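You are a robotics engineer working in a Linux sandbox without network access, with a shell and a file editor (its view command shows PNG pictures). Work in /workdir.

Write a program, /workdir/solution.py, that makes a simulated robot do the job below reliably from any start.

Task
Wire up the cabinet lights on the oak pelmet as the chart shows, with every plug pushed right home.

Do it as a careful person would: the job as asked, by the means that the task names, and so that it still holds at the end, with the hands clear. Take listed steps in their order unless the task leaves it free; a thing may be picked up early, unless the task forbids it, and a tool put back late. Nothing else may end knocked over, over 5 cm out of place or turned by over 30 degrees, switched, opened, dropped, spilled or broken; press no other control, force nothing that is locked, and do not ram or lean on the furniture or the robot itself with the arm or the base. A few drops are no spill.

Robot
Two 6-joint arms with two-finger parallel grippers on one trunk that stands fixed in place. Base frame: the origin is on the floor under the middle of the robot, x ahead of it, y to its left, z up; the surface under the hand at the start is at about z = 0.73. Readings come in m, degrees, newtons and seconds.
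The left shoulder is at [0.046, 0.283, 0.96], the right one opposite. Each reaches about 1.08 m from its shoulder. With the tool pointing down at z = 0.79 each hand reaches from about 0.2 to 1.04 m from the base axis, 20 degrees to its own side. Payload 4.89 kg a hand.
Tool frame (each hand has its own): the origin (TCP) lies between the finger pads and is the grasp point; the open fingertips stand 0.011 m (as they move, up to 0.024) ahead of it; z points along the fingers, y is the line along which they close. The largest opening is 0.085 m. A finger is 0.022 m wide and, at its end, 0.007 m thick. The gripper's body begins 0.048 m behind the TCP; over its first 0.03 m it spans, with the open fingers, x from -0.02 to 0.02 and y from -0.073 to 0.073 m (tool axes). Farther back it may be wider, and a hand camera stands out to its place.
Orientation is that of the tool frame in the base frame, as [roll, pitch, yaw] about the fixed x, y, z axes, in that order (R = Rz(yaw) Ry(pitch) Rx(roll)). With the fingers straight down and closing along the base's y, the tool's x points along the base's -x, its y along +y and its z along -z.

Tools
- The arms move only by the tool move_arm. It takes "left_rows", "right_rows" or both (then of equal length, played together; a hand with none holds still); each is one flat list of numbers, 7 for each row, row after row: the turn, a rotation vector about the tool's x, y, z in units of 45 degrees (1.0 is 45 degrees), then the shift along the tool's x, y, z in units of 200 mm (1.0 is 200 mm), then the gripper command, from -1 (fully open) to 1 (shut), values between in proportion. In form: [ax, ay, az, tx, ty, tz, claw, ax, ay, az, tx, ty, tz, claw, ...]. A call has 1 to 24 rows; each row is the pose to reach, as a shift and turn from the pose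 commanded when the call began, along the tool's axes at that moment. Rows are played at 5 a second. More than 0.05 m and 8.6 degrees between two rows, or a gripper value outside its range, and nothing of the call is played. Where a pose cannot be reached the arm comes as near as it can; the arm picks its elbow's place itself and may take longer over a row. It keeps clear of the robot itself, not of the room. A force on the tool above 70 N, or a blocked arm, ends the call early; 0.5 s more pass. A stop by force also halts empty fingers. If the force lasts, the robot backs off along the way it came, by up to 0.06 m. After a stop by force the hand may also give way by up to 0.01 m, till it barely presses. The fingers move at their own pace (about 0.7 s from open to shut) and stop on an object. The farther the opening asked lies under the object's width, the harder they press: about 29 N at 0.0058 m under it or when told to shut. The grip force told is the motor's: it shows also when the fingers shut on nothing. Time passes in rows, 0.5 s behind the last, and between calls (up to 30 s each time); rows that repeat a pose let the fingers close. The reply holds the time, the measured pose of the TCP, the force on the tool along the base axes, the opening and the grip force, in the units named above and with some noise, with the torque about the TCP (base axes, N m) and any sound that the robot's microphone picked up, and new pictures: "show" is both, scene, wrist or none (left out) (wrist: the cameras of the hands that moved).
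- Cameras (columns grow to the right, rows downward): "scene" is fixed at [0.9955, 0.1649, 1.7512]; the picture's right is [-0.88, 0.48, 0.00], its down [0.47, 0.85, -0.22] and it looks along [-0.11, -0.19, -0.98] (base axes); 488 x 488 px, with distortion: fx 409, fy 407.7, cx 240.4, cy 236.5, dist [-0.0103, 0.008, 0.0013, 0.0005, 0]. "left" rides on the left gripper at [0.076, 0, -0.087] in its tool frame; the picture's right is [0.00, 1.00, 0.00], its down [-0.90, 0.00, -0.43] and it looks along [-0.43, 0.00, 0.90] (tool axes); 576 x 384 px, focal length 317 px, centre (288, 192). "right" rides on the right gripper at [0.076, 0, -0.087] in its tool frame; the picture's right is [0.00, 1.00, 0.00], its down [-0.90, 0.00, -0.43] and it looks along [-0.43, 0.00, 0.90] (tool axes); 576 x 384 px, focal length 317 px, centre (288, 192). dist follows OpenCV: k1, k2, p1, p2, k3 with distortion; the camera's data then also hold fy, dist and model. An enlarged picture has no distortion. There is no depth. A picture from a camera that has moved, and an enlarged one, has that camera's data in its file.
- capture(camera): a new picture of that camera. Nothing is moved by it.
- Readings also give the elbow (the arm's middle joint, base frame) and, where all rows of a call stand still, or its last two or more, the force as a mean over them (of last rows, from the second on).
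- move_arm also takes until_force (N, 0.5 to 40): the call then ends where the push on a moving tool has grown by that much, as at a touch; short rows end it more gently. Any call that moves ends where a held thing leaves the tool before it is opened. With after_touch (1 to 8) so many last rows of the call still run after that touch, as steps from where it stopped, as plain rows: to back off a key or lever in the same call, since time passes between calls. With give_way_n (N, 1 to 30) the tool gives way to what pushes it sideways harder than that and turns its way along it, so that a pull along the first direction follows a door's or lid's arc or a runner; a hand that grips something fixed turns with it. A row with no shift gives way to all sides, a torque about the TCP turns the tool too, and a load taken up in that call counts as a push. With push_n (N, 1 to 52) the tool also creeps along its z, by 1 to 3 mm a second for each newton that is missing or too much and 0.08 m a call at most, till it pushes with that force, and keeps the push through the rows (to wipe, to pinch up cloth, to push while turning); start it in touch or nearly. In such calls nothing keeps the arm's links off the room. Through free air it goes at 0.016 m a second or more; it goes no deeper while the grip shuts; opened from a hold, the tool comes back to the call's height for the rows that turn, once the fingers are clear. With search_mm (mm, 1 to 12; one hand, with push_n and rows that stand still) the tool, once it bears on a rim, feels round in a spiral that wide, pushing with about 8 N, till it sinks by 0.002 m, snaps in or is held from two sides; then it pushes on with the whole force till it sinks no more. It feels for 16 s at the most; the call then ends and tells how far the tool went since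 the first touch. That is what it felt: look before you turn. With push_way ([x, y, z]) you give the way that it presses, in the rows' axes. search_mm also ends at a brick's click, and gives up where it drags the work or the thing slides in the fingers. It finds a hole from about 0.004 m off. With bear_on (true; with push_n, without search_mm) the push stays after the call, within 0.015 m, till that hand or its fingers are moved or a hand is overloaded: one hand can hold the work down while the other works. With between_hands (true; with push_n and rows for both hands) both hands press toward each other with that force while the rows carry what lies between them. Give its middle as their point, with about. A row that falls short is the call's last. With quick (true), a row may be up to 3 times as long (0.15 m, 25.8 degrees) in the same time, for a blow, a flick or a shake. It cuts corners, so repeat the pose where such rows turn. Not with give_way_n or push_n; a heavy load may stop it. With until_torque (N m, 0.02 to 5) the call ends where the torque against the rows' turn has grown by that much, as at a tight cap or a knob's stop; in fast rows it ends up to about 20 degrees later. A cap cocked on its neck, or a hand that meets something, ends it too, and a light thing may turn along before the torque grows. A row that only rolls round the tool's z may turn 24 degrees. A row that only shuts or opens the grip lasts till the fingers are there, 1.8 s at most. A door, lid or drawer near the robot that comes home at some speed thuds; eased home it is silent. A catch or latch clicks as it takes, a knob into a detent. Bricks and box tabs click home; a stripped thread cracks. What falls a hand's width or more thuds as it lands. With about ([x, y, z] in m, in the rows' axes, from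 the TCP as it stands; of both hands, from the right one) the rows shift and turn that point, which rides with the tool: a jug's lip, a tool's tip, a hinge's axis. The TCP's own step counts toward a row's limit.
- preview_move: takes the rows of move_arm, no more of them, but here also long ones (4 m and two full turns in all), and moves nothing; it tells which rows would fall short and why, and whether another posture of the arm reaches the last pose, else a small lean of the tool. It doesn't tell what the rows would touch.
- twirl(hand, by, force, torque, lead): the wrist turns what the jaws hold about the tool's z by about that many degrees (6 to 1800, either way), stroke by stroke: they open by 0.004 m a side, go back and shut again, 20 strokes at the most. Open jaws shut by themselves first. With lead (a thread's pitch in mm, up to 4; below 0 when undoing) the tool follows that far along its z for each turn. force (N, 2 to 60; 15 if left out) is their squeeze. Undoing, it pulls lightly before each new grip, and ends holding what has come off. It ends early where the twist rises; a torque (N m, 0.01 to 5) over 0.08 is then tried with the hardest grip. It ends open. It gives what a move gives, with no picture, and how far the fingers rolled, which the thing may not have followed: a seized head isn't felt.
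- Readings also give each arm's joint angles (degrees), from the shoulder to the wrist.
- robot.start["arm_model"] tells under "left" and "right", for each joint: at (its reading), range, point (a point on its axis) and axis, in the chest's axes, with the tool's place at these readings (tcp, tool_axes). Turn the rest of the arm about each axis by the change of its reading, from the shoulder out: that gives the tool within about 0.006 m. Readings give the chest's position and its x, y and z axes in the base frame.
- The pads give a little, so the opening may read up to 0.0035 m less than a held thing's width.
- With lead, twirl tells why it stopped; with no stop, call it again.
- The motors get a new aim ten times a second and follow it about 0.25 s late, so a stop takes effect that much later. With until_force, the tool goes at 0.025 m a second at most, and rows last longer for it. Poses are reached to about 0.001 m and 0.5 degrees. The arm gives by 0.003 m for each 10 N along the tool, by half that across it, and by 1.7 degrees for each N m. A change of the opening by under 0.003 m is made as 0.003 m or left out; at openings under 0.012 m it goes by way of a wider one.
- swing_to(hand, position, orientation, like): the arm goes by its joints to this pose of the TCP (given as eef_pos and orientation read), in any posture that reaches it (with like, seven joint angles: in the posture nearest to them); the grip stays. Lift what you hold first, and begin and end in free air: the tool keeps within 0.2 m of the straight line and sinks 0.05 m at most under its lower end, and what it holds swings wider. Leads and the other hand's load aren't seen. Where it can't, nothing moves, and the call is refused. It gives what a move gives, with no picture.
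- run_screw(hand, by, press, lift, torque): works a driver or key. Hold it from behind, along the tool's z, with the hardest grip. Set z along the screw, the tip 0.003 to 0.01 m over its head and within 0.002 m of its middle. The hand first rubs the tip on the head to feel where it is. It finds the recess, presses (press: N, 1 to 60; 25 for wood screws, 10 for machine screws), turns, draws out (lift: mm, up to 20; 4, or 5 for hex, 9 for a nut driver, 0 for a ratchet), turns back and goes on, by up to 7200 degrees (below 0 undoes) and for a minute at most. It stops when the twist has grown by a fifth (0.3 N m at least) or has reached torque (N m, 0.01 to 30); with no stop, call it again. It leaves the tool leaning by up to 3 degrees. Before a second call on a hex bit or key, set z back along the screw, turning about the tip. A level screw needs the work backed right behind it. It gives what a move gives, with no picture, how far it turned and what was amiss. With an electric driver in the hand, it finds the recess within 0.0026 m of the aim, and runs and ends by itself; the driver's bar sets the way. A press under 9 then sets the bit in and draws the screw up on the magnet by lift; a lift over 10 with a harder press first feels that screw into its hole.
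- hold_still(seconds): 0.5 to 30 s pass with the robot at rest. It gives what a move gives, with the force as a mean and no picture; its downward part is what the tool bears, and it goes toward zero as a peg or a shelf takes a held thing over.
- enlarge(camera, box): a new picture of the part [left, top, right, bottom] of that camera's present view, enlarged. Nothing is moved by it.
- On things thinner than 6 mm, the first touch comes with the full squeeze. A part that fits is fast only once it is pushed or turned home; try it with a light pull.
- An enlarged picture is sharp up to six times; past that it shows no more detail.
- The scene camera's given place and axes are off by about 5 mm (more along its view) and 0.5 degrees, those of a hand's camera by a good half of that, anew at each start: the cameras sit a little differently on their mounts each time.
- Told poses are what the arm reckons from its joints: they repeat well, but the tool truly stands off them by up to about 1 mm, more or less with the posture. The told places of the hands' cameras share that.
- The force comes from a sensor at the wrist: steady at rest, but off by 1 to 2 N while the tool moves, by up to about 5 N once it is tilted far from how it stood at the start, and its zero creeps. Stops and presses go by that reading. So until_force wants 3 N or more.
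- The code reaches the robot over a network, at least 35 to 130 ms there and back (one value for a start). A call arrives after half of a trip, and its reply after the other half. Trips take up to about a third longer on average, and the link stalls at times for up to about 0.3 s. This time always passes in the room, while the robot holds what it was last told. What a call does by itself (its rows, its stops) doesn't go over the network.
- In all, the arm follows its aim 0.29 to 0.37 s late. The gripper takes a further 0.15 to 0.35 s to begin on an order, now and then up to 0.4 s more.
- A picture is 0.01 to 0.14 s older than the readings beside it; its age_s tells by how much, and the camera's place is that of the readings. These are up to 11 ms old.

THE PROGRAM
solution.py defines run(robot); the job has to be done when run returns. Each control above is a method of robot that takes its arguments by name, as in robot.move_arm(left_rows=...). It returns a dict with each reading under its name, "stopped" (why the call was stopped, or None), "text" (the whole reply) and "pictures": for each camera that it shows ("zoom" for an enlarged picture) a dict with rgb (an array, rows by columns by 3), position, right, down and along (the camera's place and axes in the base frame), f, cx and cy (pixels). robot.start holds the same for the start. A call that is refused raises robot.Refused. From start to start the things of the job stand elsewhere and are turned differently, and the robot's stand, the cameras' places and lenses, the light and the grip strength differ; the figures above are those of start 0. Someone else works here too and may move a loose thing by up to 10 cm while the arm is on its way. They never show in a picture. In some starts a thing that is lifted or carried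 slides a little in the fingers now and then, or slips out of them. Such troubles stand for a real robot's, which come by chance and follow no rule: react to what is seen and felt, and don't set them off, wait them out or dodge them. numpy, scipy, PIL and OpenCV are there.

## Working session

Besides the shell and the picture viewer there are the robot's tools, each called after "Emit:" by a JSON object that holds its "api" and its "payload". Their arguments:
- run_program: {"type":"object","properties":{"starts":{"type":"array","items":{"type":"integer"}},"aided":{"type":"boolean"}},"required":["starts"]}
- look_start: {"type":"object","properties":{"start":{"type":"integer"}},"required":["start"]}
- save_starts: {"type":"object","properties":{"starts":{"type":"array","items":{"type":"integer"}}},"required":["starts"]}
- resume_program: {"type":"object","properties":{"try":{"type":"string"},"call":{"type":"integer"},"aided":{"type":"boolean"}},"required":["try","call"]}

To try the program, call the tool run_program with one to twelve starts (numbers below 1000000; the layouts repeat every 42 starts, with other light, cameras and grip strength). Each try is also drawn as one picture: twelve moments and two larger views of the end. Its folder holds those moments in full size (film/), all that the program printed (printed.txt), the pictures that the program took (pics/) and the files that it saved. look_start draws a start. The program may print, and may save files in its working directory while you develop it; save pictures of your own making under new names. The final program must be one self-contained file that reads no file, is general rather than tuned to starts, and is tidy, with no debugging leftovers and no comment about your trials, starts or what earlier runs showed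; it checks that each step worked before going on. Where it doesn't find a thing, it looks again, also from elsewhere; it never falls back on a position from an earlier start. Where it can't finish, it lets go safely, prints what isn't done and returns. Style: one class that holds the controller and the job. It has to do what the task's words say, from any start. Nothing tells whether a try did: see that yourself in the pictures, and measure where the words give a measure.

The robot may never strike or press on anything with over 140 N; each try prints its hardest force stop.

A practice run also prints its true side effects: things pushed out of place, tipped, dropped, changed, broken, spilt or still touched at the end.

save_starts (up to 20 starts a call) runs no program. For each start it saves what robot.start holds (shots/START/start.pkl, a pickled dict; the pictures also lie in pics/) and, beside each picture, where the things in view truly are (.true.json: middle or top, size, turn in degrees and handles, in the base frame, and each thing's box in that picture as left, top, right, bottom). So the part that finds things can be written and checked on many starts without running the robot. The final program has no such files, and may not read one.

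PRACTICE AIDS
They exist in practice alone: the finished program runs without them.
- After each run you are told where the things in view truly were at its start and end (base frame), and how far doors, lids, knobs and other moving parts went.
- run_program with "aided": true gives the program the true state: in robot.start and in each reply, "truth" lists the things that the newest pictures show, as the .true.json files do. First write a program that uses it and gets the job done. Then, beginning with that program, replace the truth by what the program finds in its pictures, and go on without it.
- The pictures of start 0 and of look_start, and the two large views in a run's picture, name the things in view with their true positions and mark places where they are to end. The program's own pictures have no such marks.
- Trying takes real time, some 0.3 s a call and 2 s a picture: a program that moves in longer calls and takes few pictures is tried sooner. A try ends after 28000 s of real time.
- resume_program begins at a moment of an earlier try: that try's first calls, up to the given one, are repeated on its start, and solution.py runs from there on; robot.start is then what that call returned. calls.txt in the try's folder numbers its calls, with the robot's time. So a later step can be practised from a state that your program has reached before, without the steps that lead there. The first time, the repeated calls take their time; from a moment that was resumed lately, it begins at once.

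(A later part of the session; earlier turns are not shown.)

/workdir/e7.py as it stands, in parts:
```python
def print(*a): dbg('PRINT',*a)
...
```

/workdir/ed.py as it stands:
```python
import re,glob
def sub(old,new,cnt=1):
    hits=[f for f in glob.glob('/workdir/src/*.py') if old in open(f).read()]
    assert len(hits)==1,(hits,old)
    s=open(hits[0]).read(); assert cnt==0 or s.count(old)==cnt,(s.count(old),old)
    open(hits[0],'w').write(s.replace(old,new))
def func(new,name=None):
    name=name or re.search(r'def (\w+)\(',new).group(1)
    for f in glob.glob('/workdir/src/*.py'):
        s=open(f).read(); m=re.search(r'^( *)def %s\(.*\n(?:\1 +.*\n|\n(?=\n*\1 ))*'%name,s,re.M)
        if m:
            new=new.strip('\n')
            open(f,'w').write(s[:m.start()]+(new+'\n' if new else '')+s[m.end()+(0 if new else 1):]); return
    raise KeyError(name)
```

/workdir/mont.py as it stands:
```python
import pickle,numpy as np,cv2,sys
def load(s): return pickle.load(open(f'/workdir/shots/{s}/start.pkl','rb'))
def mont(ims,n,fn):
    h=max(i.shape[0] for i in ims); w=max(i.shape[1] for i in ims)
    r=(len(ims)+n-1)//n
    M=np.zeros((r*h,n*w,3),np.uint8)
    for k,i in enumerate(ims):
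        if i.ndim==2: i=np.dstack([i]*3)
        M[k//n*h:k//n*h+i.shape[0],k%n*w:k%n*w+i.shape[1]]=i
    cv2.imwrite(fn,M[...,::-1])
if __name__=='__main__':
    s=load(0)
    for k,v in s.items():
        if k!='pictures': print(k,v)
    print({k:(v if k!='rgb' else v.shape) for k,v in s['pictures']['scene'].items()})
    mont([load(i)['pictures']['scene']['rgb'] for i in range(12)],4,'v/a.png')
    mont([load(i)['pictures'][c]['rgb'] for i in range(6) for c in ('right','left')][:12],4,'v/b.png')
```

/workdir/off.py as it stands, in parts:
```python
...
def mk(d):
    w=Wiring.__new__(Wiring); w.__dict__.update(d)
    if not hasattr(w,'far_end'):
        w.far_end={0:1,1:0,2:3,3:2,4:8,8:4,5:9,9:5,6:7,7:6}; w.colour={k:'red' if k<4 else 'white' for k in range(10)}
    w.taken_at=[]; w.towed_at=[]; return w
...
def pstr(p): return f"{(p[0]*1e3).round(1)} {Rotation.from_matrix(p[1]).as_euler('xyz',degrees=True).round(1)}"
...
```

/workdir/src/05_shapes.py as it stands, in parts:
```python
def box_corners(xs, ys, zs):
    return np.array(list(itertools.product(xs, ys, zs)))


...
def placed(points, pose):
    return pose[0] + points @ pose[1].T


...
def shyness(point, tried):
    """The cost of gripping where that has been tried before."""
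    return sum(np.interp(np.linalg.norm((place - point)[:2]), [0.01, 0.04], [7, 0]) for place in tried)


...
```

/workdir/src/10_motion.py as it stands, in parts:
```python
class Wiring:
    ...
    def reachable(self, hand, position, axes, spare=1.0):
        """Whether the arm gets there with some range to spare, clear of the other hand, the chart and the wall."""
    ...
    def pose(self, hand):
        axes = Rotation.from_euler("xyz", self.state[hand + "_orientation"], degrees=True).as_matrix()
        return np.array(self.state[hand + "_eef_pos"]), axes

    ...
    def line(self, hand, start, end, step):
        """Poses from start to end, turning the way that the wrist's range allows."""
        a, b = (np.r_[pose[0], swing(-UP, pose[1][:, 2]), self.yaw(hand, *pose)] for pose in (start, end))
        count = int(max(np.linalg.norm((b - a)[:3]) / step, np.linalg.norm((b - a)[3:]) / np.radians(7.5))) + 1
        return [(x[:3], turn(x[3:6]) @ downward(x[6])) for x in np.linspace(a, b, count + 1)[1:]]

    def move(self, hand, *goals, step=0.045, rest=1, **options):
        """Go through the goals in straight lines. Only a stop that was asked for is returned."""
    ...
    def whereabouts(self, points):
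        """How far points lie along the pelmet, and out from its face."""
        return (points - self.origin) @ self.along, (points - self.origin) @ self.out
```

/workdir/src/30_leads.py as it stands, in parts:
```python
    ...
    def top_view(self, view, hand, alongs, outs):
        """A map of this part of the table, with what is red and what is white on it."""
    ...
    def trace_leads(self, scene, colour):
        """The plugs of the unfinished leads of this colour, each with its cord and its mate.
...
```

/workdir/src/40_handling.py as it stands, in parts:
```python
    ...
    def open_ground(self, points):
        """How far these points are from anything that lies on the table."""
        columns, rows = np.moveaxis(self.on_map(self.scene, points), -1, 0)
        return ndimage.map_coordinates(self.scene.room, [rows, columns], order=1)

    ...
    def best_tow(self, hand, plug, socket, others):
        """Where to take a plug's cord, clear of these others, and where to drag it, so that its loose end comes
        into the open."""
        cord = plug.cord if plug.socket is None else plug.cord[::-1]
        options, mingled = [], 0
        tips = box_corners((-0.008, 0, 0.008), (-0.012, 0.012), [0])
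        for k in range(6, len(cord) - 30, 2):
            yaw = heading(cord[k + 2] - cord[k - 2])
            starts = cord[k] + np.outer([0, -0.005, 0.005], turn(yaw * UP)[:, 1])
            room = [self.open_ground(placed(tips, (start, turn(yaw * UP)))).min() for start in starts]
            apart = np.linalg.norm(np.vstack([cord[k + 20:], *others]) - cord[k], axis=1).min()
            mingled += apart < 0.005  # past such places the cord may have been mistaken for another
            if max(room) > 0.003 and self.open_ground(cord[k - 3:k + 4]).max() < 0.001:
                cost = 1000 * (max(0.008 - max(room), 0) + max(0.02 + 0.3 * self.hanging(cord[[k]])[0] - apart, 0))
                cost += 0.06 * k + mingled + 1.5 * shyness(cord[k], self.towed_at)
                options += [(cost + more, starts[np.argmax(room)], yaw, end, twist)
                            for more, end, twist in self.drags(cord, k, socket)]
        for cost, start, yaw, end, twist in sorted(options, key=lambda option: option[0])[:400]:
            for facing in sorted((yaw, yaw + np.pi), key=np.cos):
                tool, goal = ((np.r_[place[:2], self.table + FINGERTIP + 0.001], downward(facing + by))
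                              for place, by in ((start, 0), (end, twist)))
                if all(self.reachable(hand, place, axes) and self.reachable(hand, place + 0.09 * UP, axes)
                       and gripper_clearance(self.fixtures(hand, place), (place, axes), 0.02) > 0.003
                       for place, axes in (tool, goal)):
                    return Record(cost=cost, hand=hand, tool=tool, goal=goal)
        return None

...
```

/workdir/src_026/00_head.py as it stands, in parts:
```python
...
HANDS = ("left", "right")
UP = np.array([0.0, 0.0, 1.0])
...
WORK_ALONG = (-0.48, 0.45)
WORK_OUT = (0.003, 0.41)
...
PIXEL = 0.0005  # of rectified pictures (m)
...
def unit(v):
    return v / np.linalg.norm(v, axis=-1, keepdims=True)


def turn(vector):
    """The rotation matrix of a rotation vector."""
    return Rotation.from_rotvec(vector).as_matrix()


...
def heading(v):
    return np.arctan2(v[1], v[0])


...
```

```bash
cd /workdir && cat src/30_leads.py; cat pl.py; cat sv3.py; cat st8.py
```

```text
    # ---------------------------------------------------------------- seeing the leads

    def survey(self, attempt):
        """Look down on the leads; each further attempt looks from elsewhere."""
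        empty = [k for k in range(SOCKETS) if k not in self.seated]
        wanted = [k for k in empty if self.far_end[k] in self.seated] or empty
        station, _ = self.whereabouts(self.sockets["left"][wanted].mean(0))
        along = 0.6 * station + (0, 0.09, -0.09, 0.2, -0.2)[attempt % 5]
        eyes = [self.spot(along, out, up)
                for out, up in ((0.14, 0.55), (0.2, 0.53), (0.08, 0.51), (0.02, 0.46), (0.14, 0.42))]
        poses = [self.vantage(eye, eye + unit(self.spot(along, -0.02) - eye) + unit(self.spot(along, 0.38) - eye))
                 for eye in eyes]
        for pose, hand in itertools.product(poses, sorted(HANDS, key=lambda hand: hand in self.parked)):
            if self.look_from(hand, [pose]):
                return self.top_view(self.mosaic(hand, 3, 2), hand, WORK_ALONG, WORK_OUT)
        raise RuntimeError("no arm reaches a place to look from")

    def top_view(self, view, hand, alongs, outs):
        """A map of this part of the table, with what is red and what is white on it."""
        outs = max(outs[0], WORK_OUT[0]), outs[1]
        grid = sheet(self.spot(0, 0, 2 * CORD_RADIUS), self.along, alongs, self.out, outs)
        pixels = project(view, grid)
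        rgb = cv2.remap(view.rgb, pixels.astype(np.float32), None, cv2.INTER_LINEAR, borderMode=cv2.BORDER_REFLECT)
        seen = ((pixels > 0) & (pixels < view.rgb.shape[1::-1])).all(2)
        for finger in finger_boxes(view.opening):
            seen &= outside_by(pixels.reshape(-1, 2), project(view, placed(finger, view.tool))).reshape(seen.shape) > 0
        masks = {}
        for colour, tone, faintest, gap in (("red", redness(rgb) + 40, 20, 9), ("white", whiteness(rgb), 22.5, 1)):
            tone = cv2.GaussianBlur(tone, (0, 0), 0.8)
            ground = cv2.medianBlur(np.clip(tone[::4, ::4], 0, 255).astype(np.uint8), 29)
            rise = tone - cv2.resize(ground, tone.shape[::-1])
            mask = rise > np.maximum(0.45 * cv2.dilate(rise, np.ones((11, 11))), faintest)
            mask = morph(mask, cv2.MORPH_CLOSE, gap) & (rise > faintest) & seen & ~masks.get("red", ~seen)
            _, labels, stats, _ = cv2.connectedComponentsWithStats(mask.astype(np.uint8))
            masks[colour] = mask & (stats[labels, cv2.CC_STAT_AREA] > 60)
        room = depth_inside(seen & ~masks["red"] & ~masks["white"])
        return Record(view=view, hand=hand, grid=grid, seen=seen, masks=masks, room=room, loops=[])

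    def on_map(self, scene, points):
        """Column and row at which points show on the map."""
        corner = scene.grid[0, 0]
        return (seen_at(scene.view, points, corner[2]) - corner) @ np.transpose([self.along, self.out]) / PIXEL

    def off_map(self, scene, pixels):
        return scene.grid[0, 0] + PIXEL * np.asarray(pixels) @ [self.along, self.out]

    def paint(self, image, scene, points, value, corner=(0, 0)):
        pixels = self.on_map(scene, points) - corner
        cv2.fillConvexPoly(image, np.round(16 * pixels[hull(pixels)]).astype(np.int32), value, shift=4)

    def cover(self, scene, colour, pose, margin):
        """The part of the map that a plug covers, widened by so many pixels."""
        image = np.zeros(scene.seen.shape, np.uint8)
        for points in plug_parts(colour).values():
            self.paint(image, scene, placed(points, pose), 1)
        return cv2.dilate(image, np.ones((2 * margin + 1,) * 2)) > 0

    def home(self, hand, socket):
        """The pose of a plug that is right home in this socket."""
        return self.sockets[hand][socket] + BODY[0] * self.out, turn(heading(-self.out) * UP)

    def looks_taken(self, scene, socket):
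        """Whether the map shows a plug in this socket; where it can't tell, what was last known."""
        place = self.cover(scene, self.colour[socket], self.home(scene.hand, socket), 0)
        if not place.any() or not scene.seen[place].all():
            return socket in self.seated
        return (scene.room[place] == 0).mean() > 0.5

    def free_plugs(self, scene, colour):
        """The plugs of this colour that are in no socket, the clearest first."""
        anything = morph(scene.masks["red"] | scene.masks["white"], cv2.MORPH_CLOSE, 3)
        _, labels, stats, _ = cv2.connectedComponentsWithStats(anything.astype(np.uint8))
        corded = stats[:, [cv2.CC_STAT_WIDTH, cv2.CC_STAT_HEIGHT]].max(1) * PIXEL > 0.045
        mask = anything & corded[labels] & morph(scene.masks[colour], cv2.MORPH_CLOSE, 25)  # with glare and crossings
        for socket in self.seated:
            mask &= ~self.cover(scene, self.colour[socket], self.home(scene.hand, socket), 3)
        thickness = depth_inside(mask)
        thickness[cv2.dilate(thickness, np.ones((61, 61))) > 0.015] = 0
        plugs = []
        for _ in range(20):
            i, j = np.unravel_index(thickness.argmax(), thickness.shape)
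            if thickness[i, j] < 0.0048:
                break
            plug = self.match_plug(scene, mask, colour, np.array([j, i]))
            cv2.circle(thickness, (int(j), int(i)), 16, 0, -1)
            if plug.score > 0.55:
                thickness[self.cover(scene, colour, plug.pose, 1)] = 0
                if all(np.linalg.norm(plug.pose[0] - other.pose[0]) > 0.01 for other in plugs):
                    plugs.append(plug)
        loose = sum(self.colour[k] == colour for k in self.colour.keys() - self.seated)
        return sorted(plugs, key=lambda plug: -plug.score)[:loose]

    def match_plug(self, scene, mask, colour, pixel):
        """The plug lying flat whose silhouette fits best near this place on the map."""
        size, play = 72, 22
        padded = np.pad(mask, size + play).astype(np.float32)
        patch = padded[pixel[1]:, pixel[0]:][:2 * (size + play) + 1, :2 * (size + play) + 1]
        position = seen_at(scene.view, self.off_map(scene, pixel), self.table + BODY[2])
        parts, best = plug_parts(colour), Record(score=-np.inf)
        for yaw in np.radians(np.arange(0, 360, 5)):
            pose = position, turn(yaw * UP)
            template = np.zeros((2 * size + 1,) * 2, np.float32)
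            for name, weight in (("cord", 2), ("boot", 2), ("body", 1)):
                self.paint(template, scene, placed(parts[name], pose), weight, pixel - size)
            total = template.sum()
            template[(cv2.dilate(template, np.ones((9, 9))) > 0) & (template == 0)] = -1.2
            _, score, _, where = cv2.minMaxLoc(cv2.matchTemplate(patch, template / total, cv2.TM_CCORR))
            if score > best.score:
                shifted = seen_at(scene.view, self.off_map(scene, pixel + where - play), position[2])
                best = Record(score=score, pose=(shifted, pose[1]), colour=colour, socket=None)
        return best

    def trace_leads(self, scene, colour):
        """The plugs of the unfinished leads of this colour, each with its cord and its mate.
        The cords of the finished ones are entered in the map."""
        sockets = [k for k in range(SOCKETS) if self.colour[k] == colour]
        finished = [k for k in sockets if {k, self.far_end[k]} <= self.seated]
        seated = {k: Record(pose=self.home(scene.hand, k), colour=colour, socket=k) for k in self.seated & {*sockets}}
        plugs = self.free_plugs(scene, colour) + [plug for k, plug in seated.items() if k not in finished]
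        mask = scene.masks[colour]
        toll = np.where(mask, 1.5 * np.clip(1 - depth_inside(mask) / (0.9 * CORD_RADIUS), 0, 1), 5.0)
        toll[~mask & ~scene.seen] = 1.5
        toll[~mask & morph(scene.masks["white" if colour == "red" else "red"], cv2.MORPH_DILATE, 5)] = 1.0
        for plug in plugs:
            toll[self.cover(scene, colour, plug.pose, 0)] = 0.6
        toll = np.pad(toll[1:-1, 1:-1], 1, constant_values=1.5)
        for ends in [[seated[k], seated[self.far_end[k]]] for k in finished if k < self.far_end[k]]:
            scene.loops.append(self.joining([self.follow_cord(scene, toll, end, ends) for end in ends], 0, 1).path)
        for loop in scene.loops:
            line = [np.round(self.on_map(scene, loop)).astype(np.int32)]
            toll = np.maximum(toll, cv2.polylines(np.zeros_like(toll), line, False, 1.0, 6))
        ways = [self.follow_cord(scene, toll, plug, plugs) for plug in plugs]
        self.pair_up(plugs, colour, ways, len(sockets) - len(finished))
        return plugs

    @staticmethod
    def joining(ways, a, b):
        """The way from plug a to plug b, as traced from whichever end gave the better one."""
        return min(ways[a][b], Record(cost=ways[b][a].cost, path=ways[b][a].path[::-1]), key=lambda way: way.cost)

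    def pair_up(self, plugs, colour, ways, expected):
        """Choose mates by how well a cord joins them and by where the pairs were last."""
        def strayed(*members):
            gaps = [np.linalg.norm([plugs[k].pose[0] for k in members] - pair[::way][:len(members)], axis=1)
                    for pair in self.pairs[colour] for way in (1, -1)]
            return 25 * min(((gap / (gap + 0.02)).sum() for gap in gaps), default=len(members))

        def pairings(rest, unseen):
            if not rest:
                yield 0.0, {}
                return
            a = rest[0]
            for b in rest[unseen == 0:]:
                own = (min(ways[a][a].cost + 20, 60) + strayed(a) if b == a else
                       min(2 * self.joining(ways, a, b).cost, 130) + strayed(a, b))
                for cost, mates in pairings([k for k in rest if k not in (a, b)], unseen - (b == a)):
                    yield cost + own, {a: b, b: a, **mates}

        ranked = sorted(pairings(list(range(len(plugs))), expected - len(plugs)), key=lambda pairing: pairing[0])
        least, mates = ranked[0]
        for a, plug in enumerate(plugs):
            plug.mate = plugs[mates[a]] if mates[a] != a else None
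            whole = self.joining(ways, a, mates[a])
            plug.cord = (whole if whole.cost < ways[a][a].cost + 60 else ways[a][a]).path
            plug.certainty = min((cost - least for cost, other in ranked if other[a] != mates[a]), default=np.inf)
        if len(plugs) == expected and all(plug.certainty > CERTAIN for plug in plugs):
            self.pairs[colour] = [np.array([plugs[a].pose[0], plugs[b].pose[0]]) for a, b in mates.items() if a < b]

    def note_move(self, colour, before, after):
        for pair in self.pairs[colour]:
            pair[np.linalg.norm(pair - before, axis=1) < 0.008] = after

    def follow_cord(self, scene, toll, start, plugs):
        """Beam search for smooth ways of a cord's length: the best to each other plug's tail and,
        in the start's own place, the best with an open end."""
        bends = np.radians([0, -3, 3, -7, 7, -12, 12, -18, 18, -26, 26])
        ends = np.array([self.on_map(scene, placed(np.outer([-BODY[0] - BOOT_LENGTH, 0], [1, 0, 0]), plug.pose))
                         for plug in plugs]) @ [1, 1j]
        tails, inward = ends[:, 0], np.angle(ends[:, 1] - ends[:, 0])
        own = [plug is start for plug in plugs].index(True)
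        place, angle, cost = tails[[own]], inward[[own]] + np.pi, np.zeros(1)
        side, veer = (grid.ravel() for grid in np.meshgrid(np.arange(-6, 7, 2), np.radians([-15, 0, 15])))
        place, angle, cost = place + 1j * side * np.exp(1j * angle), angle + veer, (side / 5) ** 2
        history, best = [], [(np.inf, 0, 0)] * len(plugs)
        for count in range(int(1.12 * CORD_LENGTH[start.colour] / STRIDE)):
            parent = np.repeat(np.arange(len(cost)), len(bends))
            angle = (angle[:, None] + bends).ravel()
            place = place[parent] + STRIDE / PIXEL * np.exp(1j * angle)
            cost = (cost[:, None] + (bends / np.radians(14)) ** 2).ravel()
            cost += ndimage.map_coordinates(toll, [place.imag, place.real], order=1, mode="nearest")
            order = np.argsort(cost)
            cell = np.round(place.real / 2) * 1e6 + np.round(place.imag / 2) * 100 + np.round(wrap(angle) * 8)
            keep = order[np.sort(np.unique(cell[order], return_index=True)[1])[:1500]]
            place, angle, cost = place[keep], angle[keep], cost[keep]
            history.append((place, parent[keep]))
            misfit = (((count + 1) * STRIDE - CORD_LENGTH[start.colour]) / 0.007) ** 2
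            for k in range(len(plugs) if misfit < 100 else 0):
                arrival = 0 if k == own else abs(place - tails[k]) ** 2 / 16 + (wrap(angle - inward[k]) / 0.3) ** 2
                total = cost + arrival + misfit
                best[k] = min(best[k], (total.min(), count, total.argmin()))
        ways = []
        for total, count, index in best:
            path = []
            for places, parents in history[count::-1]:
                path.append([places[index].real, places[index].imag])
                index = parents[index]
            ways.append(Record(cost=total, path=self.off_map(scene, path[::-1])))
        return ways

from off import *
from multiprocessing import Pool
def one(a):
    r,i=a
    K,d=pickle.load(open(f'runs/{r}/log.pkl','rb')); w=mk(d); S=[k for k in K if k[0]=='survey']
    _,v,h,pairs,seated=S[i]; w.seated=seated; w.pairs=pairs; w.handled=[]; w.parked={HANDS[h=='left']}
    sc=w.scene=w.top_view(v,h,WORK_ALONG,WORK_OUT); im=sample(v.rgb,project(v,sc.grid))[::2,::2].copy()
    px=lambda p:tuple(np.round((np.array(w.whereabouts(p))-[WORK_ALONG[0],WORK_OUT[0]])*1e3).astype(int))
    t=time.time()
    try: act=w.next_step(0)
    except RuntimeError as e: return im[:330,200:600],f'{r} {i} {e}'
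    if act.func.__name__=='tow':
        p=act.args[0]; cv2.arrowedLine(im,px(p.tool[0]),px(p.goal[0]),(0,255,0),2); c=p.tool[0]; s=f'tow {p.cost:.1f}'
    else:
        p,g,k=act.args; cv2.arrowedLine(im,px(p.pose[0]),px(w.sockets[h][k]),(0,0,255),1); c=p.pose[0]; s=f'take {g.total:.1f} {g.direct}'
    x=int(np.clip(px(c)[0]-200,0,im.shape[1]-400)); im=im[:330,x:x+400].copy(); cv2.putText(im,r[2:].replace('start','')+f' {i} '+s,(3,320),0,.6,(255,255,0),2)
    return im,f'{r} {i} {s} {time.time()-t:.1f}s'
if __name__=='__main__':
    J=[]
    for a in sys.argv[1:]:
        if '_' in a: r=a
        else: J.append((r,int(a)))
    with Pool(2) as p: R=p.map(one,J)
    print('\n'.join(r[1] for r in R)); mont([r[0] for r in R],4,'v/a.png')
from off import *
import re
ims=[]
for a in sys.argv[1:]:
    if '_' in a:
        K,d=pickle.load(open(f'runs/{a}/log.pkl','rb')); w=mk(d); S=[k for k in K if k[0]=='survey']; r=a[-3:]; acts={}; i=-1; x=200
        for l in open(f'runs/{a}/out.txt'):
            if l.startswith('survey'): i+=1
            if l.startswith(('TAKE','TOW')): acts[i]=(l[:3],[float(v) for v in re.findall(r'-?\d+\.?\d*',l)])
        continue
    _,v,h,pairs,seated=S[int(a)]
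    im=cv2.resize(sample(v.rgb,project(v,sheet(w.spot(0,0,.004),w.along,(-.48,.45),w.out,(0,.29)))),None,fx=.5,fy=.5,interpolation=cv2.INTER_AREA)
    if int(a) in acts:
        t,n=acts[int(a)]; p=np.array(n[:2]); q=np.array(n[2:4]) if t=='TOW' else np.array([w.whereabouts(w.sockets[h][int(n[2])])[0]*1e3,3])
        cv2.arrowedLine(im,tuple((p+[480,0]).astype(int)),tuple((q+[480,0]).astype(int)),(0,255,0) if t=='TOW' else (0,0,255),1,cv2.LINE_AA)
        x=int(np.clip((2*p[0]+q[0])/3+280,0,im.shape[1]-400))
    im=im[:,x:x+400].copy(); cv2.putText(im,r+':'+a,(5,283),0,.6,(255,255,0),2); ims.append(im)
mont(ims,4,'v/a.png')
import glob,re,collections,sys
T=collections.defaultdict(collections.Counter); big=[]
for f in sorted(sum((glob.glob(f'runs/{b}_*/out.txt') for b in sys.argv[1:]),[])):
    for b in open(f).read().split('\nsurvey ')[0:]:
        m=re.search(r'^TAKE .* (\S+) (True|False)$',b,re.M); e=re.search(r'Trying again: (.*)\.',b)
        if m:
            c=float(m[1]); t=re.search(r'^ took (\S+) (\w+)',b,re.M)
            out='in' if '\n push' in b else e[1][:26] if e else 'slid' if 'SLID' in b else 'laid'
            T['direct' if m[2]=='True' else 'indirect',min(int(c//4)*4,20)][out]+=1
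            if m[2]=='True' and out not in('in',): big.append(f[5:8]+'_'+f.split('start')[1][:-8]+':'+b.split()[0 if b[0].isdigit() else 1]+' '+m[1]+' '+(t[1] if t else '')+' '+out)
        m=re.search(r'^TOW .* (\S+)$',b,re.M)
        if m: T['tow',min(int(float(m[1])//4)*4,20)][e[1][:26] if e else 'ok']+=1
for k in sorted(T): print(k,dict(T[k]))
print(' | '.join(big))
```

```bash
cd /workdir && cat off.py && awk '/^survey 5 /,/^survey 7 /' runs/026_start265/out.txt | cut -c1-220; tail -1 runs/026_start265/out.txt; grep -h "no clear way" runs/*/out.txt | wc -l; grep -l "no clear way" runs/*/out.txt
```

```text
import glob,pickle,time,sys
exec(''.join(open(f).read() for f in sorted(glob.glob('/workdir/src/*.py'))))
from mont import mont
np.set_printoptions(suppress=True, linewidth=200, precision=4, legacy='1.25')
def mk(d):
    w=Wiring.__new__(Wiring); w.__dict__.update(d)
    if not hasattr(w,'far_end'):
        w.far_end={0:1,1:0,2:3,3:2,4:8,8:4,5:9,9:5,6:7,7:6}; w.colour={k:'red' if k<4 else 'white' for k in range(10)}
    w.taken_at=[]; w.towed_at=[]; return w
def draw_fit(v,c,pose):
    im=v.rgb.copy()
    f=plug_edges(v,c,pose,.0007)
    if f:
      for q,e,w in zip(project(v,placed(f[0],pose)),f[2],f[3]):
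        cv2.circle(im,tuple(np.round(q).astype(int)),1,(0,255,0),-1)
        if w>.4: cv2.circle(im,tuple(np.round(e).astype(int)),0,(0,0,255),-1)
    return im
def pstr(p): return f"{(p[0]*1e3).round(1)} {Rotation.from_matrix(p[1]).as_euler('xyz',degrees=True).round(1)}"
def draw_scene(w,scene,plugs,f=.5):
    im=sample(scene.view.rgb,project(scene.view,scene.grid))
    m=im//2; m[scene.masks['white']]=255; m[scene.masks['red']]=(255,0,0); m[~scene.seen]=(0,0,60)
    cols=[(0,255,0),(0,160,255),(255,255,0),(255,0,255),(0,255,255),(255,128,0)]
    for k,p in enumerate(plugs):
        a,b=w.on_map(scene,placed(np.array([[-.013,0,0],[.03,0,0]]),p.pose)).astype(int)
        cv2.arrowedLine(m,tuple(a),tuple(b),cols[k%6],3)
        if getattr(p,'cord',None) is not None:
            for q in w.on_map(scene,p.cord)[k%3::3]: cv2.circle(m,tuple(q.astype(int)),3,cols[k%6],-1)
    return [cv2.resize(x,None,fx=f,fy=f,interpolation=cv2.INTER_AREA) for x in (im,m)]
survey 5 right call 237 t 386.6 [2, 3, 4, 8]
  seen red (-323,72,-125)>1:inf (-299,37,-125)>0:inf
  seen white (227,299,129)>1:178 (97,224,129)>0:178 (178,164,-145)>3:178 (243,75,-135)>2:178
TAKE white [243.  75.] -> 6 right 2.5 True
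  fit 40 1 [640.3 219.4 735.7] [ 5.7  0.1 48.2] 0.68 | tool [ 28.4  -3.1 113.1] [-174.5   -0.1  176.5]
PRINT Trying again: the right arm has no clear way.
survey 6 left call 248 t 405.5 [2, 3, 4, 8]
  seen red 
  seen white (224,296,129)>1:192 (94,221,124)>0:192 (239,73,-135)>3:192 (173,159,-150)>2:192
TAKE white [173. 159.] -> 7 left 6.0 True
  fit 42 1 [724.8 154.5 735.7] [-0.2 -0.  32.6] 0.81 | tool [ 42.7  -0.1 113. ] [179.6   0.2  -2.4]
  fit 43 2 [724.6 154.5 735.3] [-0.4  0.7 32.7] 0.57 | tool [11.1  0.6 44.4] [-180.    -0.7   -0.4]
  fit 44 2 [724.7 154.6 735.4] [-0.4  0.7 32.7] 0.57 | tool [11.1  0.6 44.3] [-180.    -0.7   -0.4]
  fit 45 2 [725.1 154.9 741.8] [  1.  -28.9  32.4] 0.84 | tool [11.6  0.6 37.9] [-178.5   28.9    0.1]
 took 8.6 True [ 7.2 -0.  22.6] [180.   -0.1   0. ] 0.0125 retreat
  fit 46 1 [625.3 103.3 783.1] [  -0.4    0.  -178.8] 0.84 | tool [ 4.7  0.5 23.6] [179.8  -0.1  -1.1]
 held [ 4.7  0.  23.6] [180.   -0.1   0. ] 46
   # 262 458.1 left {'push_n': 16, 'search_mm': 4}  [0.5845, 0.1029, 0.7763] [-179.4, 4.3, -179.7] [7.5, 2.6, -0.4] 0.0125 {'the left tool went since the first touch': [-0.0074, 0.0003, -0.0074]}
   # 267 470.9 left {'until_force': 4} stopped in row 14 (left hand): the force on the tool changed by as much as  [0.7231, 0.1001, 0.7736] [179.8, 0.2, -179.6] [-0.7, 0.6, -0.8] 0.0125 {'stopped in row 14 (left hand)': 
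LAID [119. 150.]
survey 7 right call 279 t 488.8 [2, 3, 4, 8]
END 1126.7 [ 0.5656 -0.0194  0.7297] [-0.0024  1.     -0.    ]
14
runs/012_start36/out.txt
runs/013_start36/out.txt
runs/026_start265/out.txt
```

```bash
cd /workdir && cat > p.py <<'EOF'
from ed import *
func('''
    def travel(self, hand, position, axes, step=0.04, **options):
        """Bring a hand to a pose, bending the way inward, or round the other hand, where it isn't clear."""
        way = []
        for place, attitude in self.line(hand, self.pose(hand), (position, axes), step):
            inward = [0.55, 0.3 * self.arms[hand].base[1], 0] - place
            away = 0.1 * unit(place - self.berths[HANDS[hand == "left"]])
            bends = sorted(np.linspace(0, [inward, away], 60).reshape(-1, 3) * [1, 1, 0], key=np.linalg.norm)
            bend = next((by for by in bends if self.reachable(hand, place + by, attitude, spare=0.5)), 0)
            way.append((place + bend, attitude))
        return self.move(hand, *way, step=1.1 * step, **options)
''')
EOF
python p.py && cat > q.py <<'EOF'
from off import *
K,d=pickle.load(open('runs/026_start265/log.pkl','rb')); w=mk(d)
v=K[40][1][0]; cur=[v.tool]
w.pose=lambda h:cur[0]
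def play(h,poses,**k):
    for p in poses: print(pstr(p))
w.play=play
p,a=v.tool
w.travel('right',np.array([.640,.219,.82]),a@turn([0,0,np.pi]),step=.025)
EOF
python q.py
```

```text
[657.9 240.3 847.6] [ 179.8   -0.  -142.5]
[659.2 239.  846.5] [ 179.8   -0.  -149.7]
[666.8 236.2 845.3] [ 179.8   -0.1 -156.9]
[672.3 233.8 844.2] [ 179.8   -0.1 -164.1]
[677.6 231.4 843. ] [ 179.8   -0.1 -171.3]
[680.9 229.4 841.9] [ 179.9   -0.1 -178.5]
[683.1 227.7 840.7] [179.9  -0.2 174.3]
[684.2 226.2 839.6] [179.9  -0.2 167.1]
[683.3 225.2 838.4] [179.9  -0.2 159.9]
[681.4 224.4 837.3] [179.9  -0.2 152.7]
[677.5 224.2 836.1] [180.   -0.2 145.5]
[672.7 224.3 835. ] [180.   -0.2 138.3]
[665.8 225.  833.8] [-180.    -0.2  131.1]
[659.1 225.7 832.7] [-180.    -0.2  123.9]
[650.4 227.  831.5] [-179.9   -0.2  116.7]
[646.7 227.  830.4] [-179.9   -0.2  109.5]
[646.  226.1 829.2] [-179.9   -0.2  102.3]
[645.2 225.2 828.1] [-179.9   -0.2   95.1]
[644.5 224.3 826.9] [-179.9   -0.1   87.9]
[643.7 223.4 825.8] [-179.8   -0.1   80.7]
[643.  222.6 824.6] [-179.8   -0.1   73.5]
[642.2 221.7 823.5] [-179.8   -0.1   66.3]
[641.5 220.8 822.3] [-179.8   -0.    59.1]
[640.7 219.9 821.2] [-179.8   -0.    51.9]
[653.9 214.9 820.6] [-179.8   -0.    48.3]
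[667.1 209.8 820. ] [-179.8    0.    44.7]
[667.1 209.8 820. ] [-179.8    0.    44.7]
```

```bash
cd /workdir && cat t1.py && python pl.py 026_start256 2 022_start214 10 && cp v/a.png v/b.png && python t1.py 026_start256 2 022_start214 10
```

```text
from off import *
from multiprocessing import Pool
def one(j):
    a,i=j; K,d=pickle.load(open(f'runs/{a}/log.pkl','rb')); w=mk(d); S=[k for k in K if k[0]=='survey']; r=a[-3:]
    _,v,h,pairs,seated=S[i]; w.seated=seated; w.pairs=pairs; w.handled=[]
    sc=w.scene=w.top_view(v,h,WORK_ALONG,WORK_OUT); t=time.time(); P=w.trace_leads(sc,'white'); s=f'{r}:{i} {time.time()-t:.1f}s'
    im=(sample(v.rgb,project(v,sc.grid))*.75).astype(np.uint8)
    cols=[(0,255,0),(0,120,255),(255,255,0),(255,0,255),(0,255,255),(255,128,0)]
    for l in sc.loops: cv2.polylines(im,[np.round(w.on_map(sc,l)).astype(np.int32)],False,(0,0,0),2)
    for k,p in enumerate(P):
        for n,q in enumerate(w.on_map(sc,p.cord)[:74:2]): cv2.circle(im,tuple(q.astype(int)),5-n//12,cols[k%6],-1)
        if p.socket is None:
            over=max((abs(placed(o,inverse(p.pose)))<[.019,.009,1]).all(1).sum() for o in [q.cord for q in P]+sc.loops)
            s+=f' | {np.multiply(w.whereabouts(p.pose[0]),1e3).round()} c{p.certainty:.0f} o{over} g{min([g.cost for hh in HANDS for g in w.grips(sc,p,hh)],default=99):.0f}'
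    im=cv2.resize(im[:600,560:1680],None,fx=.45,fy=.45,interpolation=cv2.INTER_AREA); cv2.putText(im,f'{r}:{i}',(5,260),0,.7,(255,255,0),2)
    return im,s
if __name__=='__main__':
    J=[]
    for a in sys.argv[1:]:
        if '_' in a: r=a
        else: J.append((r,int(a)))
    with Pool(2) as p: R=p.map(one,J)
    print('\n'.join(r[1] for r in R)); mont([r[0] for r in R],3,'v/a.png')
026_start256 2 tow 5.7 7.4s
022_start214 10 tow 13.0 5.2s
256:2 3.6s | [113. 176.] c124 o0 g0 | [102. 217.] c124 o0 g3 | [  9. 132.] c110 o0 g24 | [ 7. 90.] c110 o4 g22 | [  4. 112.] c110 o13 g28
214:10 3.9s | [ 10. 136.] c196 o0 g11 | [ 25. 114.] c196 o0 g47 | [ 7. 90.] c196 o7 g32
```

View /workdir/v/b.png

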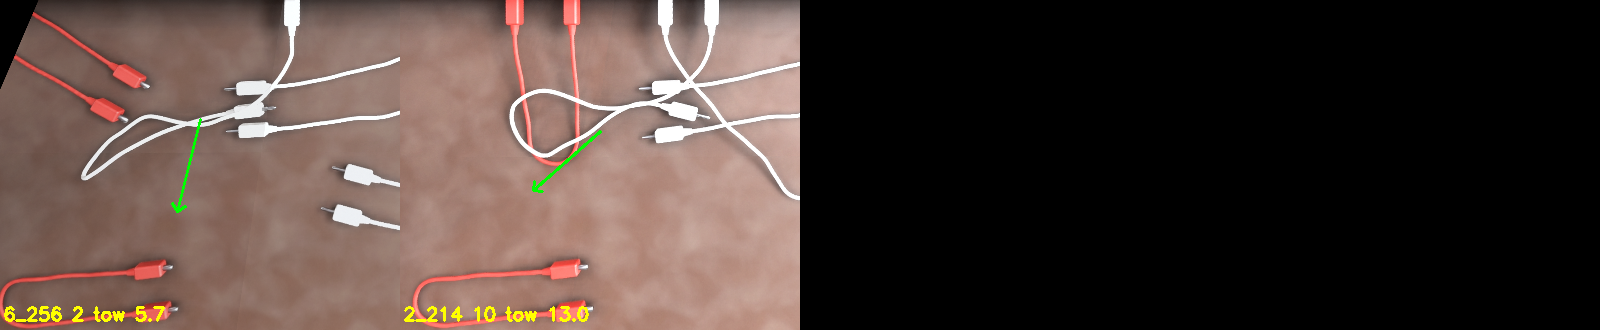

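View /workdir/v/a.png

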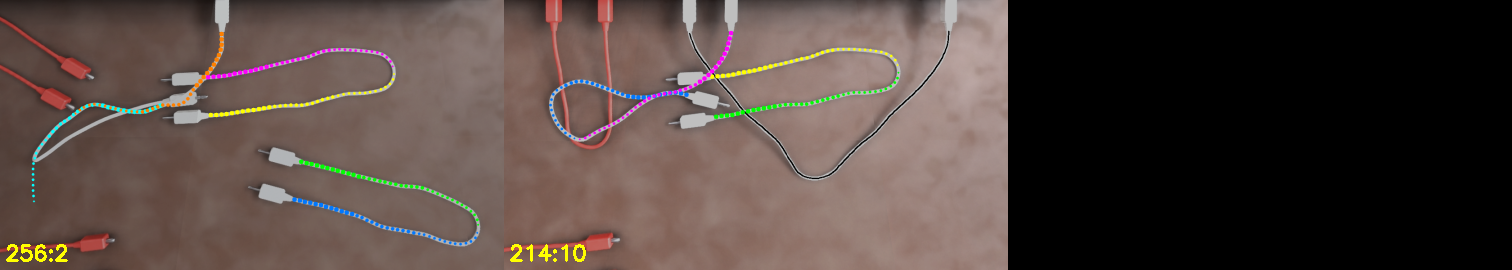

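```bash
cd /workdir && cat > p.py <<'EOF'
from ed import *
sub('''        tips = box_corners((-0.008, 0, 0.008), (-0.012, 0.012), [0])
''','''        tips, gap = (box_corners((-0.008, 0, 0.008), np.linspace(-0.012, 0.012, count), [0]) for count in (2, 25))
''')
sub('''                cost += 0.06 * k + mingled + 1.5 * shyness(cord[k], self.towed_at)
''','''                filled = (self.open_ground(placed(gap, (cord[k], turn(yaw * UP)))) < PIXEL / 2).mean()
                cost += 0.06 * k + mingled + 60 * max(filled - 0.22, 0) + 1.5 * shyness(cord[k], self.towed_at)
''')
EOF
python p.py && cat > q.py <<'EOF'
from off import *
for r,i in (('026_start256',2),('022_start214',10),('026_start264',11)):
    K,d=pickle.load(open(f'runs/{r}/log.pkl','rb')); w=mk(d); S=[k for k in K if k[0]=='survey']
    _,v,h,pairs,seated=S[i]; w.seated=seated; w.pairs=pairs
    sc=w.scene=w.top_view(v,h,WORK_ALONG,WORK_OUT)
    gap=box_corners((-0.008, 0, 0.008), np.linspace(-0.012, 0.012, 25), [0])
    for c in ('white','red'):
      for p in w.trace_leads(sc,c):
        cord=p.cord
        if p.socket is None: print(r,c,np.multiply(w.whereabouts(p.pose[0]),1e3).round(),' '.join('%d'%(100*(w.open_ground(placed(gap,(cord[k],turn(heading(cord[k+2]-cord[k-2])*UP))))<PIXEL/2).mean()) for k in range(6,60,2)))
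EOF
python q.py; python pl.py 026_start256 2 022_start214 10 026_start264 11 13
```

```text
026_start256 white [113. 176.] 16 17 18 16 17 17 16 16 16 16 16 16 16 17 16 17 16 18 16 16 18 16 14 18 14 16 16
026_start256 white [102. 217.] 16 17 18 17 17 16 16 14 16 16 18 17 16 16 17 17 17 17 16 16 17 18 17 17 14 17 17
026_start256 white [  9. 132.] 16 16 16 14 16 16 13 13 16 16 16 16 16 16 16 14 16 14 14 14 16 16 16 16 14 14 16
026_start256 white [ 7. 90.] 14 16 12 13 16 13 16 17 16 14 14 13 13 14 13 14 14 16 14 16 16 14 14 13 14 16 16
026_start256 white [  4. 112.] 32 29 25 26 28 30 29 24 21 16 16 16 20 17 16 18 17 14 16 16 18 22 26 28 29 22 14
026_start256 red [-137.  112.] 20 20 20 20 18 20 17 17 18 29 48 73 97 100 100 100 100 100 100 100 100 100 100 100 100 100 100
026_start256 red [-89. 313.] 21 21 20 22 21 20 21 20 20 20 20 21 21 22 22 24 29 28 29 29 25 25 24 21 21 20 18
026_start256 red [-115.   78.] 20 20 20 20 20 20 20 20 18 18 20 46 72 73 100 100 100 100 100 100 100 100 100 100 100 100 100
026_start256 red [-94. 271.] 21 20 20 20 22 21 21 22 20 20 21 20 20 20 21 18 20 21 21 24 25 25 29 29 28 29 24
022_start214 white [ 10. 136.] 22 26 30 38 25 21 16 17 17 13 14 12 13 14 14 16 16 16 16 16 17 16 16 16 16 16 17
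022_start214 white [ 25. 114.] 21 18 20 21 26 28 29 24 17 16 28 40 37 24 22 16 16 18 17 29 34 36 32 29 25 18 18
022_start214 white [ 7. 90.] 26 14 16 14 16 16 16 14 14 14 14 14 17 16 16 17 14 14 14 13 16 16 16 16 16 16 16
022_start214 red [-93. 271.] 22 22 22 22 22 24 21 22 21 20 21 21 22 22 20 21 20 21 21 22 24 26 28 29 28 25 25
022_start214 red [-88. 312.] 24 22 21 21 20 20 20 22 21 22 21 21 20 20 21 25 26 28 29 28 29 26 25 21 22 21 20
026_start264 red [-126.   75.] 17 17 18 20 21 25 33 34 33 28 26 24 26 32 34 37 38 38 36 34 29 20 10 0 0 0 0
026_start256 2 tow 8.8 6.7s
022_start214 10 tow 13.0 4.9s
026_start264 11 tow 4.1 2.0s
026_start264 13 tow 0.7 1.8s
```

View /workdir/v/a.png

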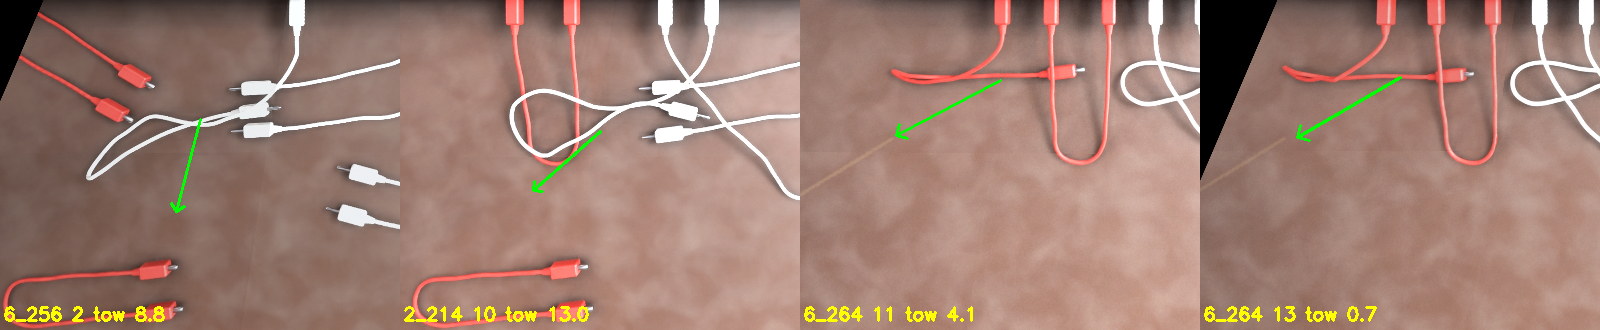

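```bash
cd /workdir && cat src/*.py dev_head.py e7.py > solution.py && python -c "import ast;ast.parse(open('solution.py').read())" && rm -rf src_027 && cp -r src src_027 && df -h . | tail -1 && du -sh runs
```

```text
/dev/vda        252G   13G   69G  16% /
11G	runs
```

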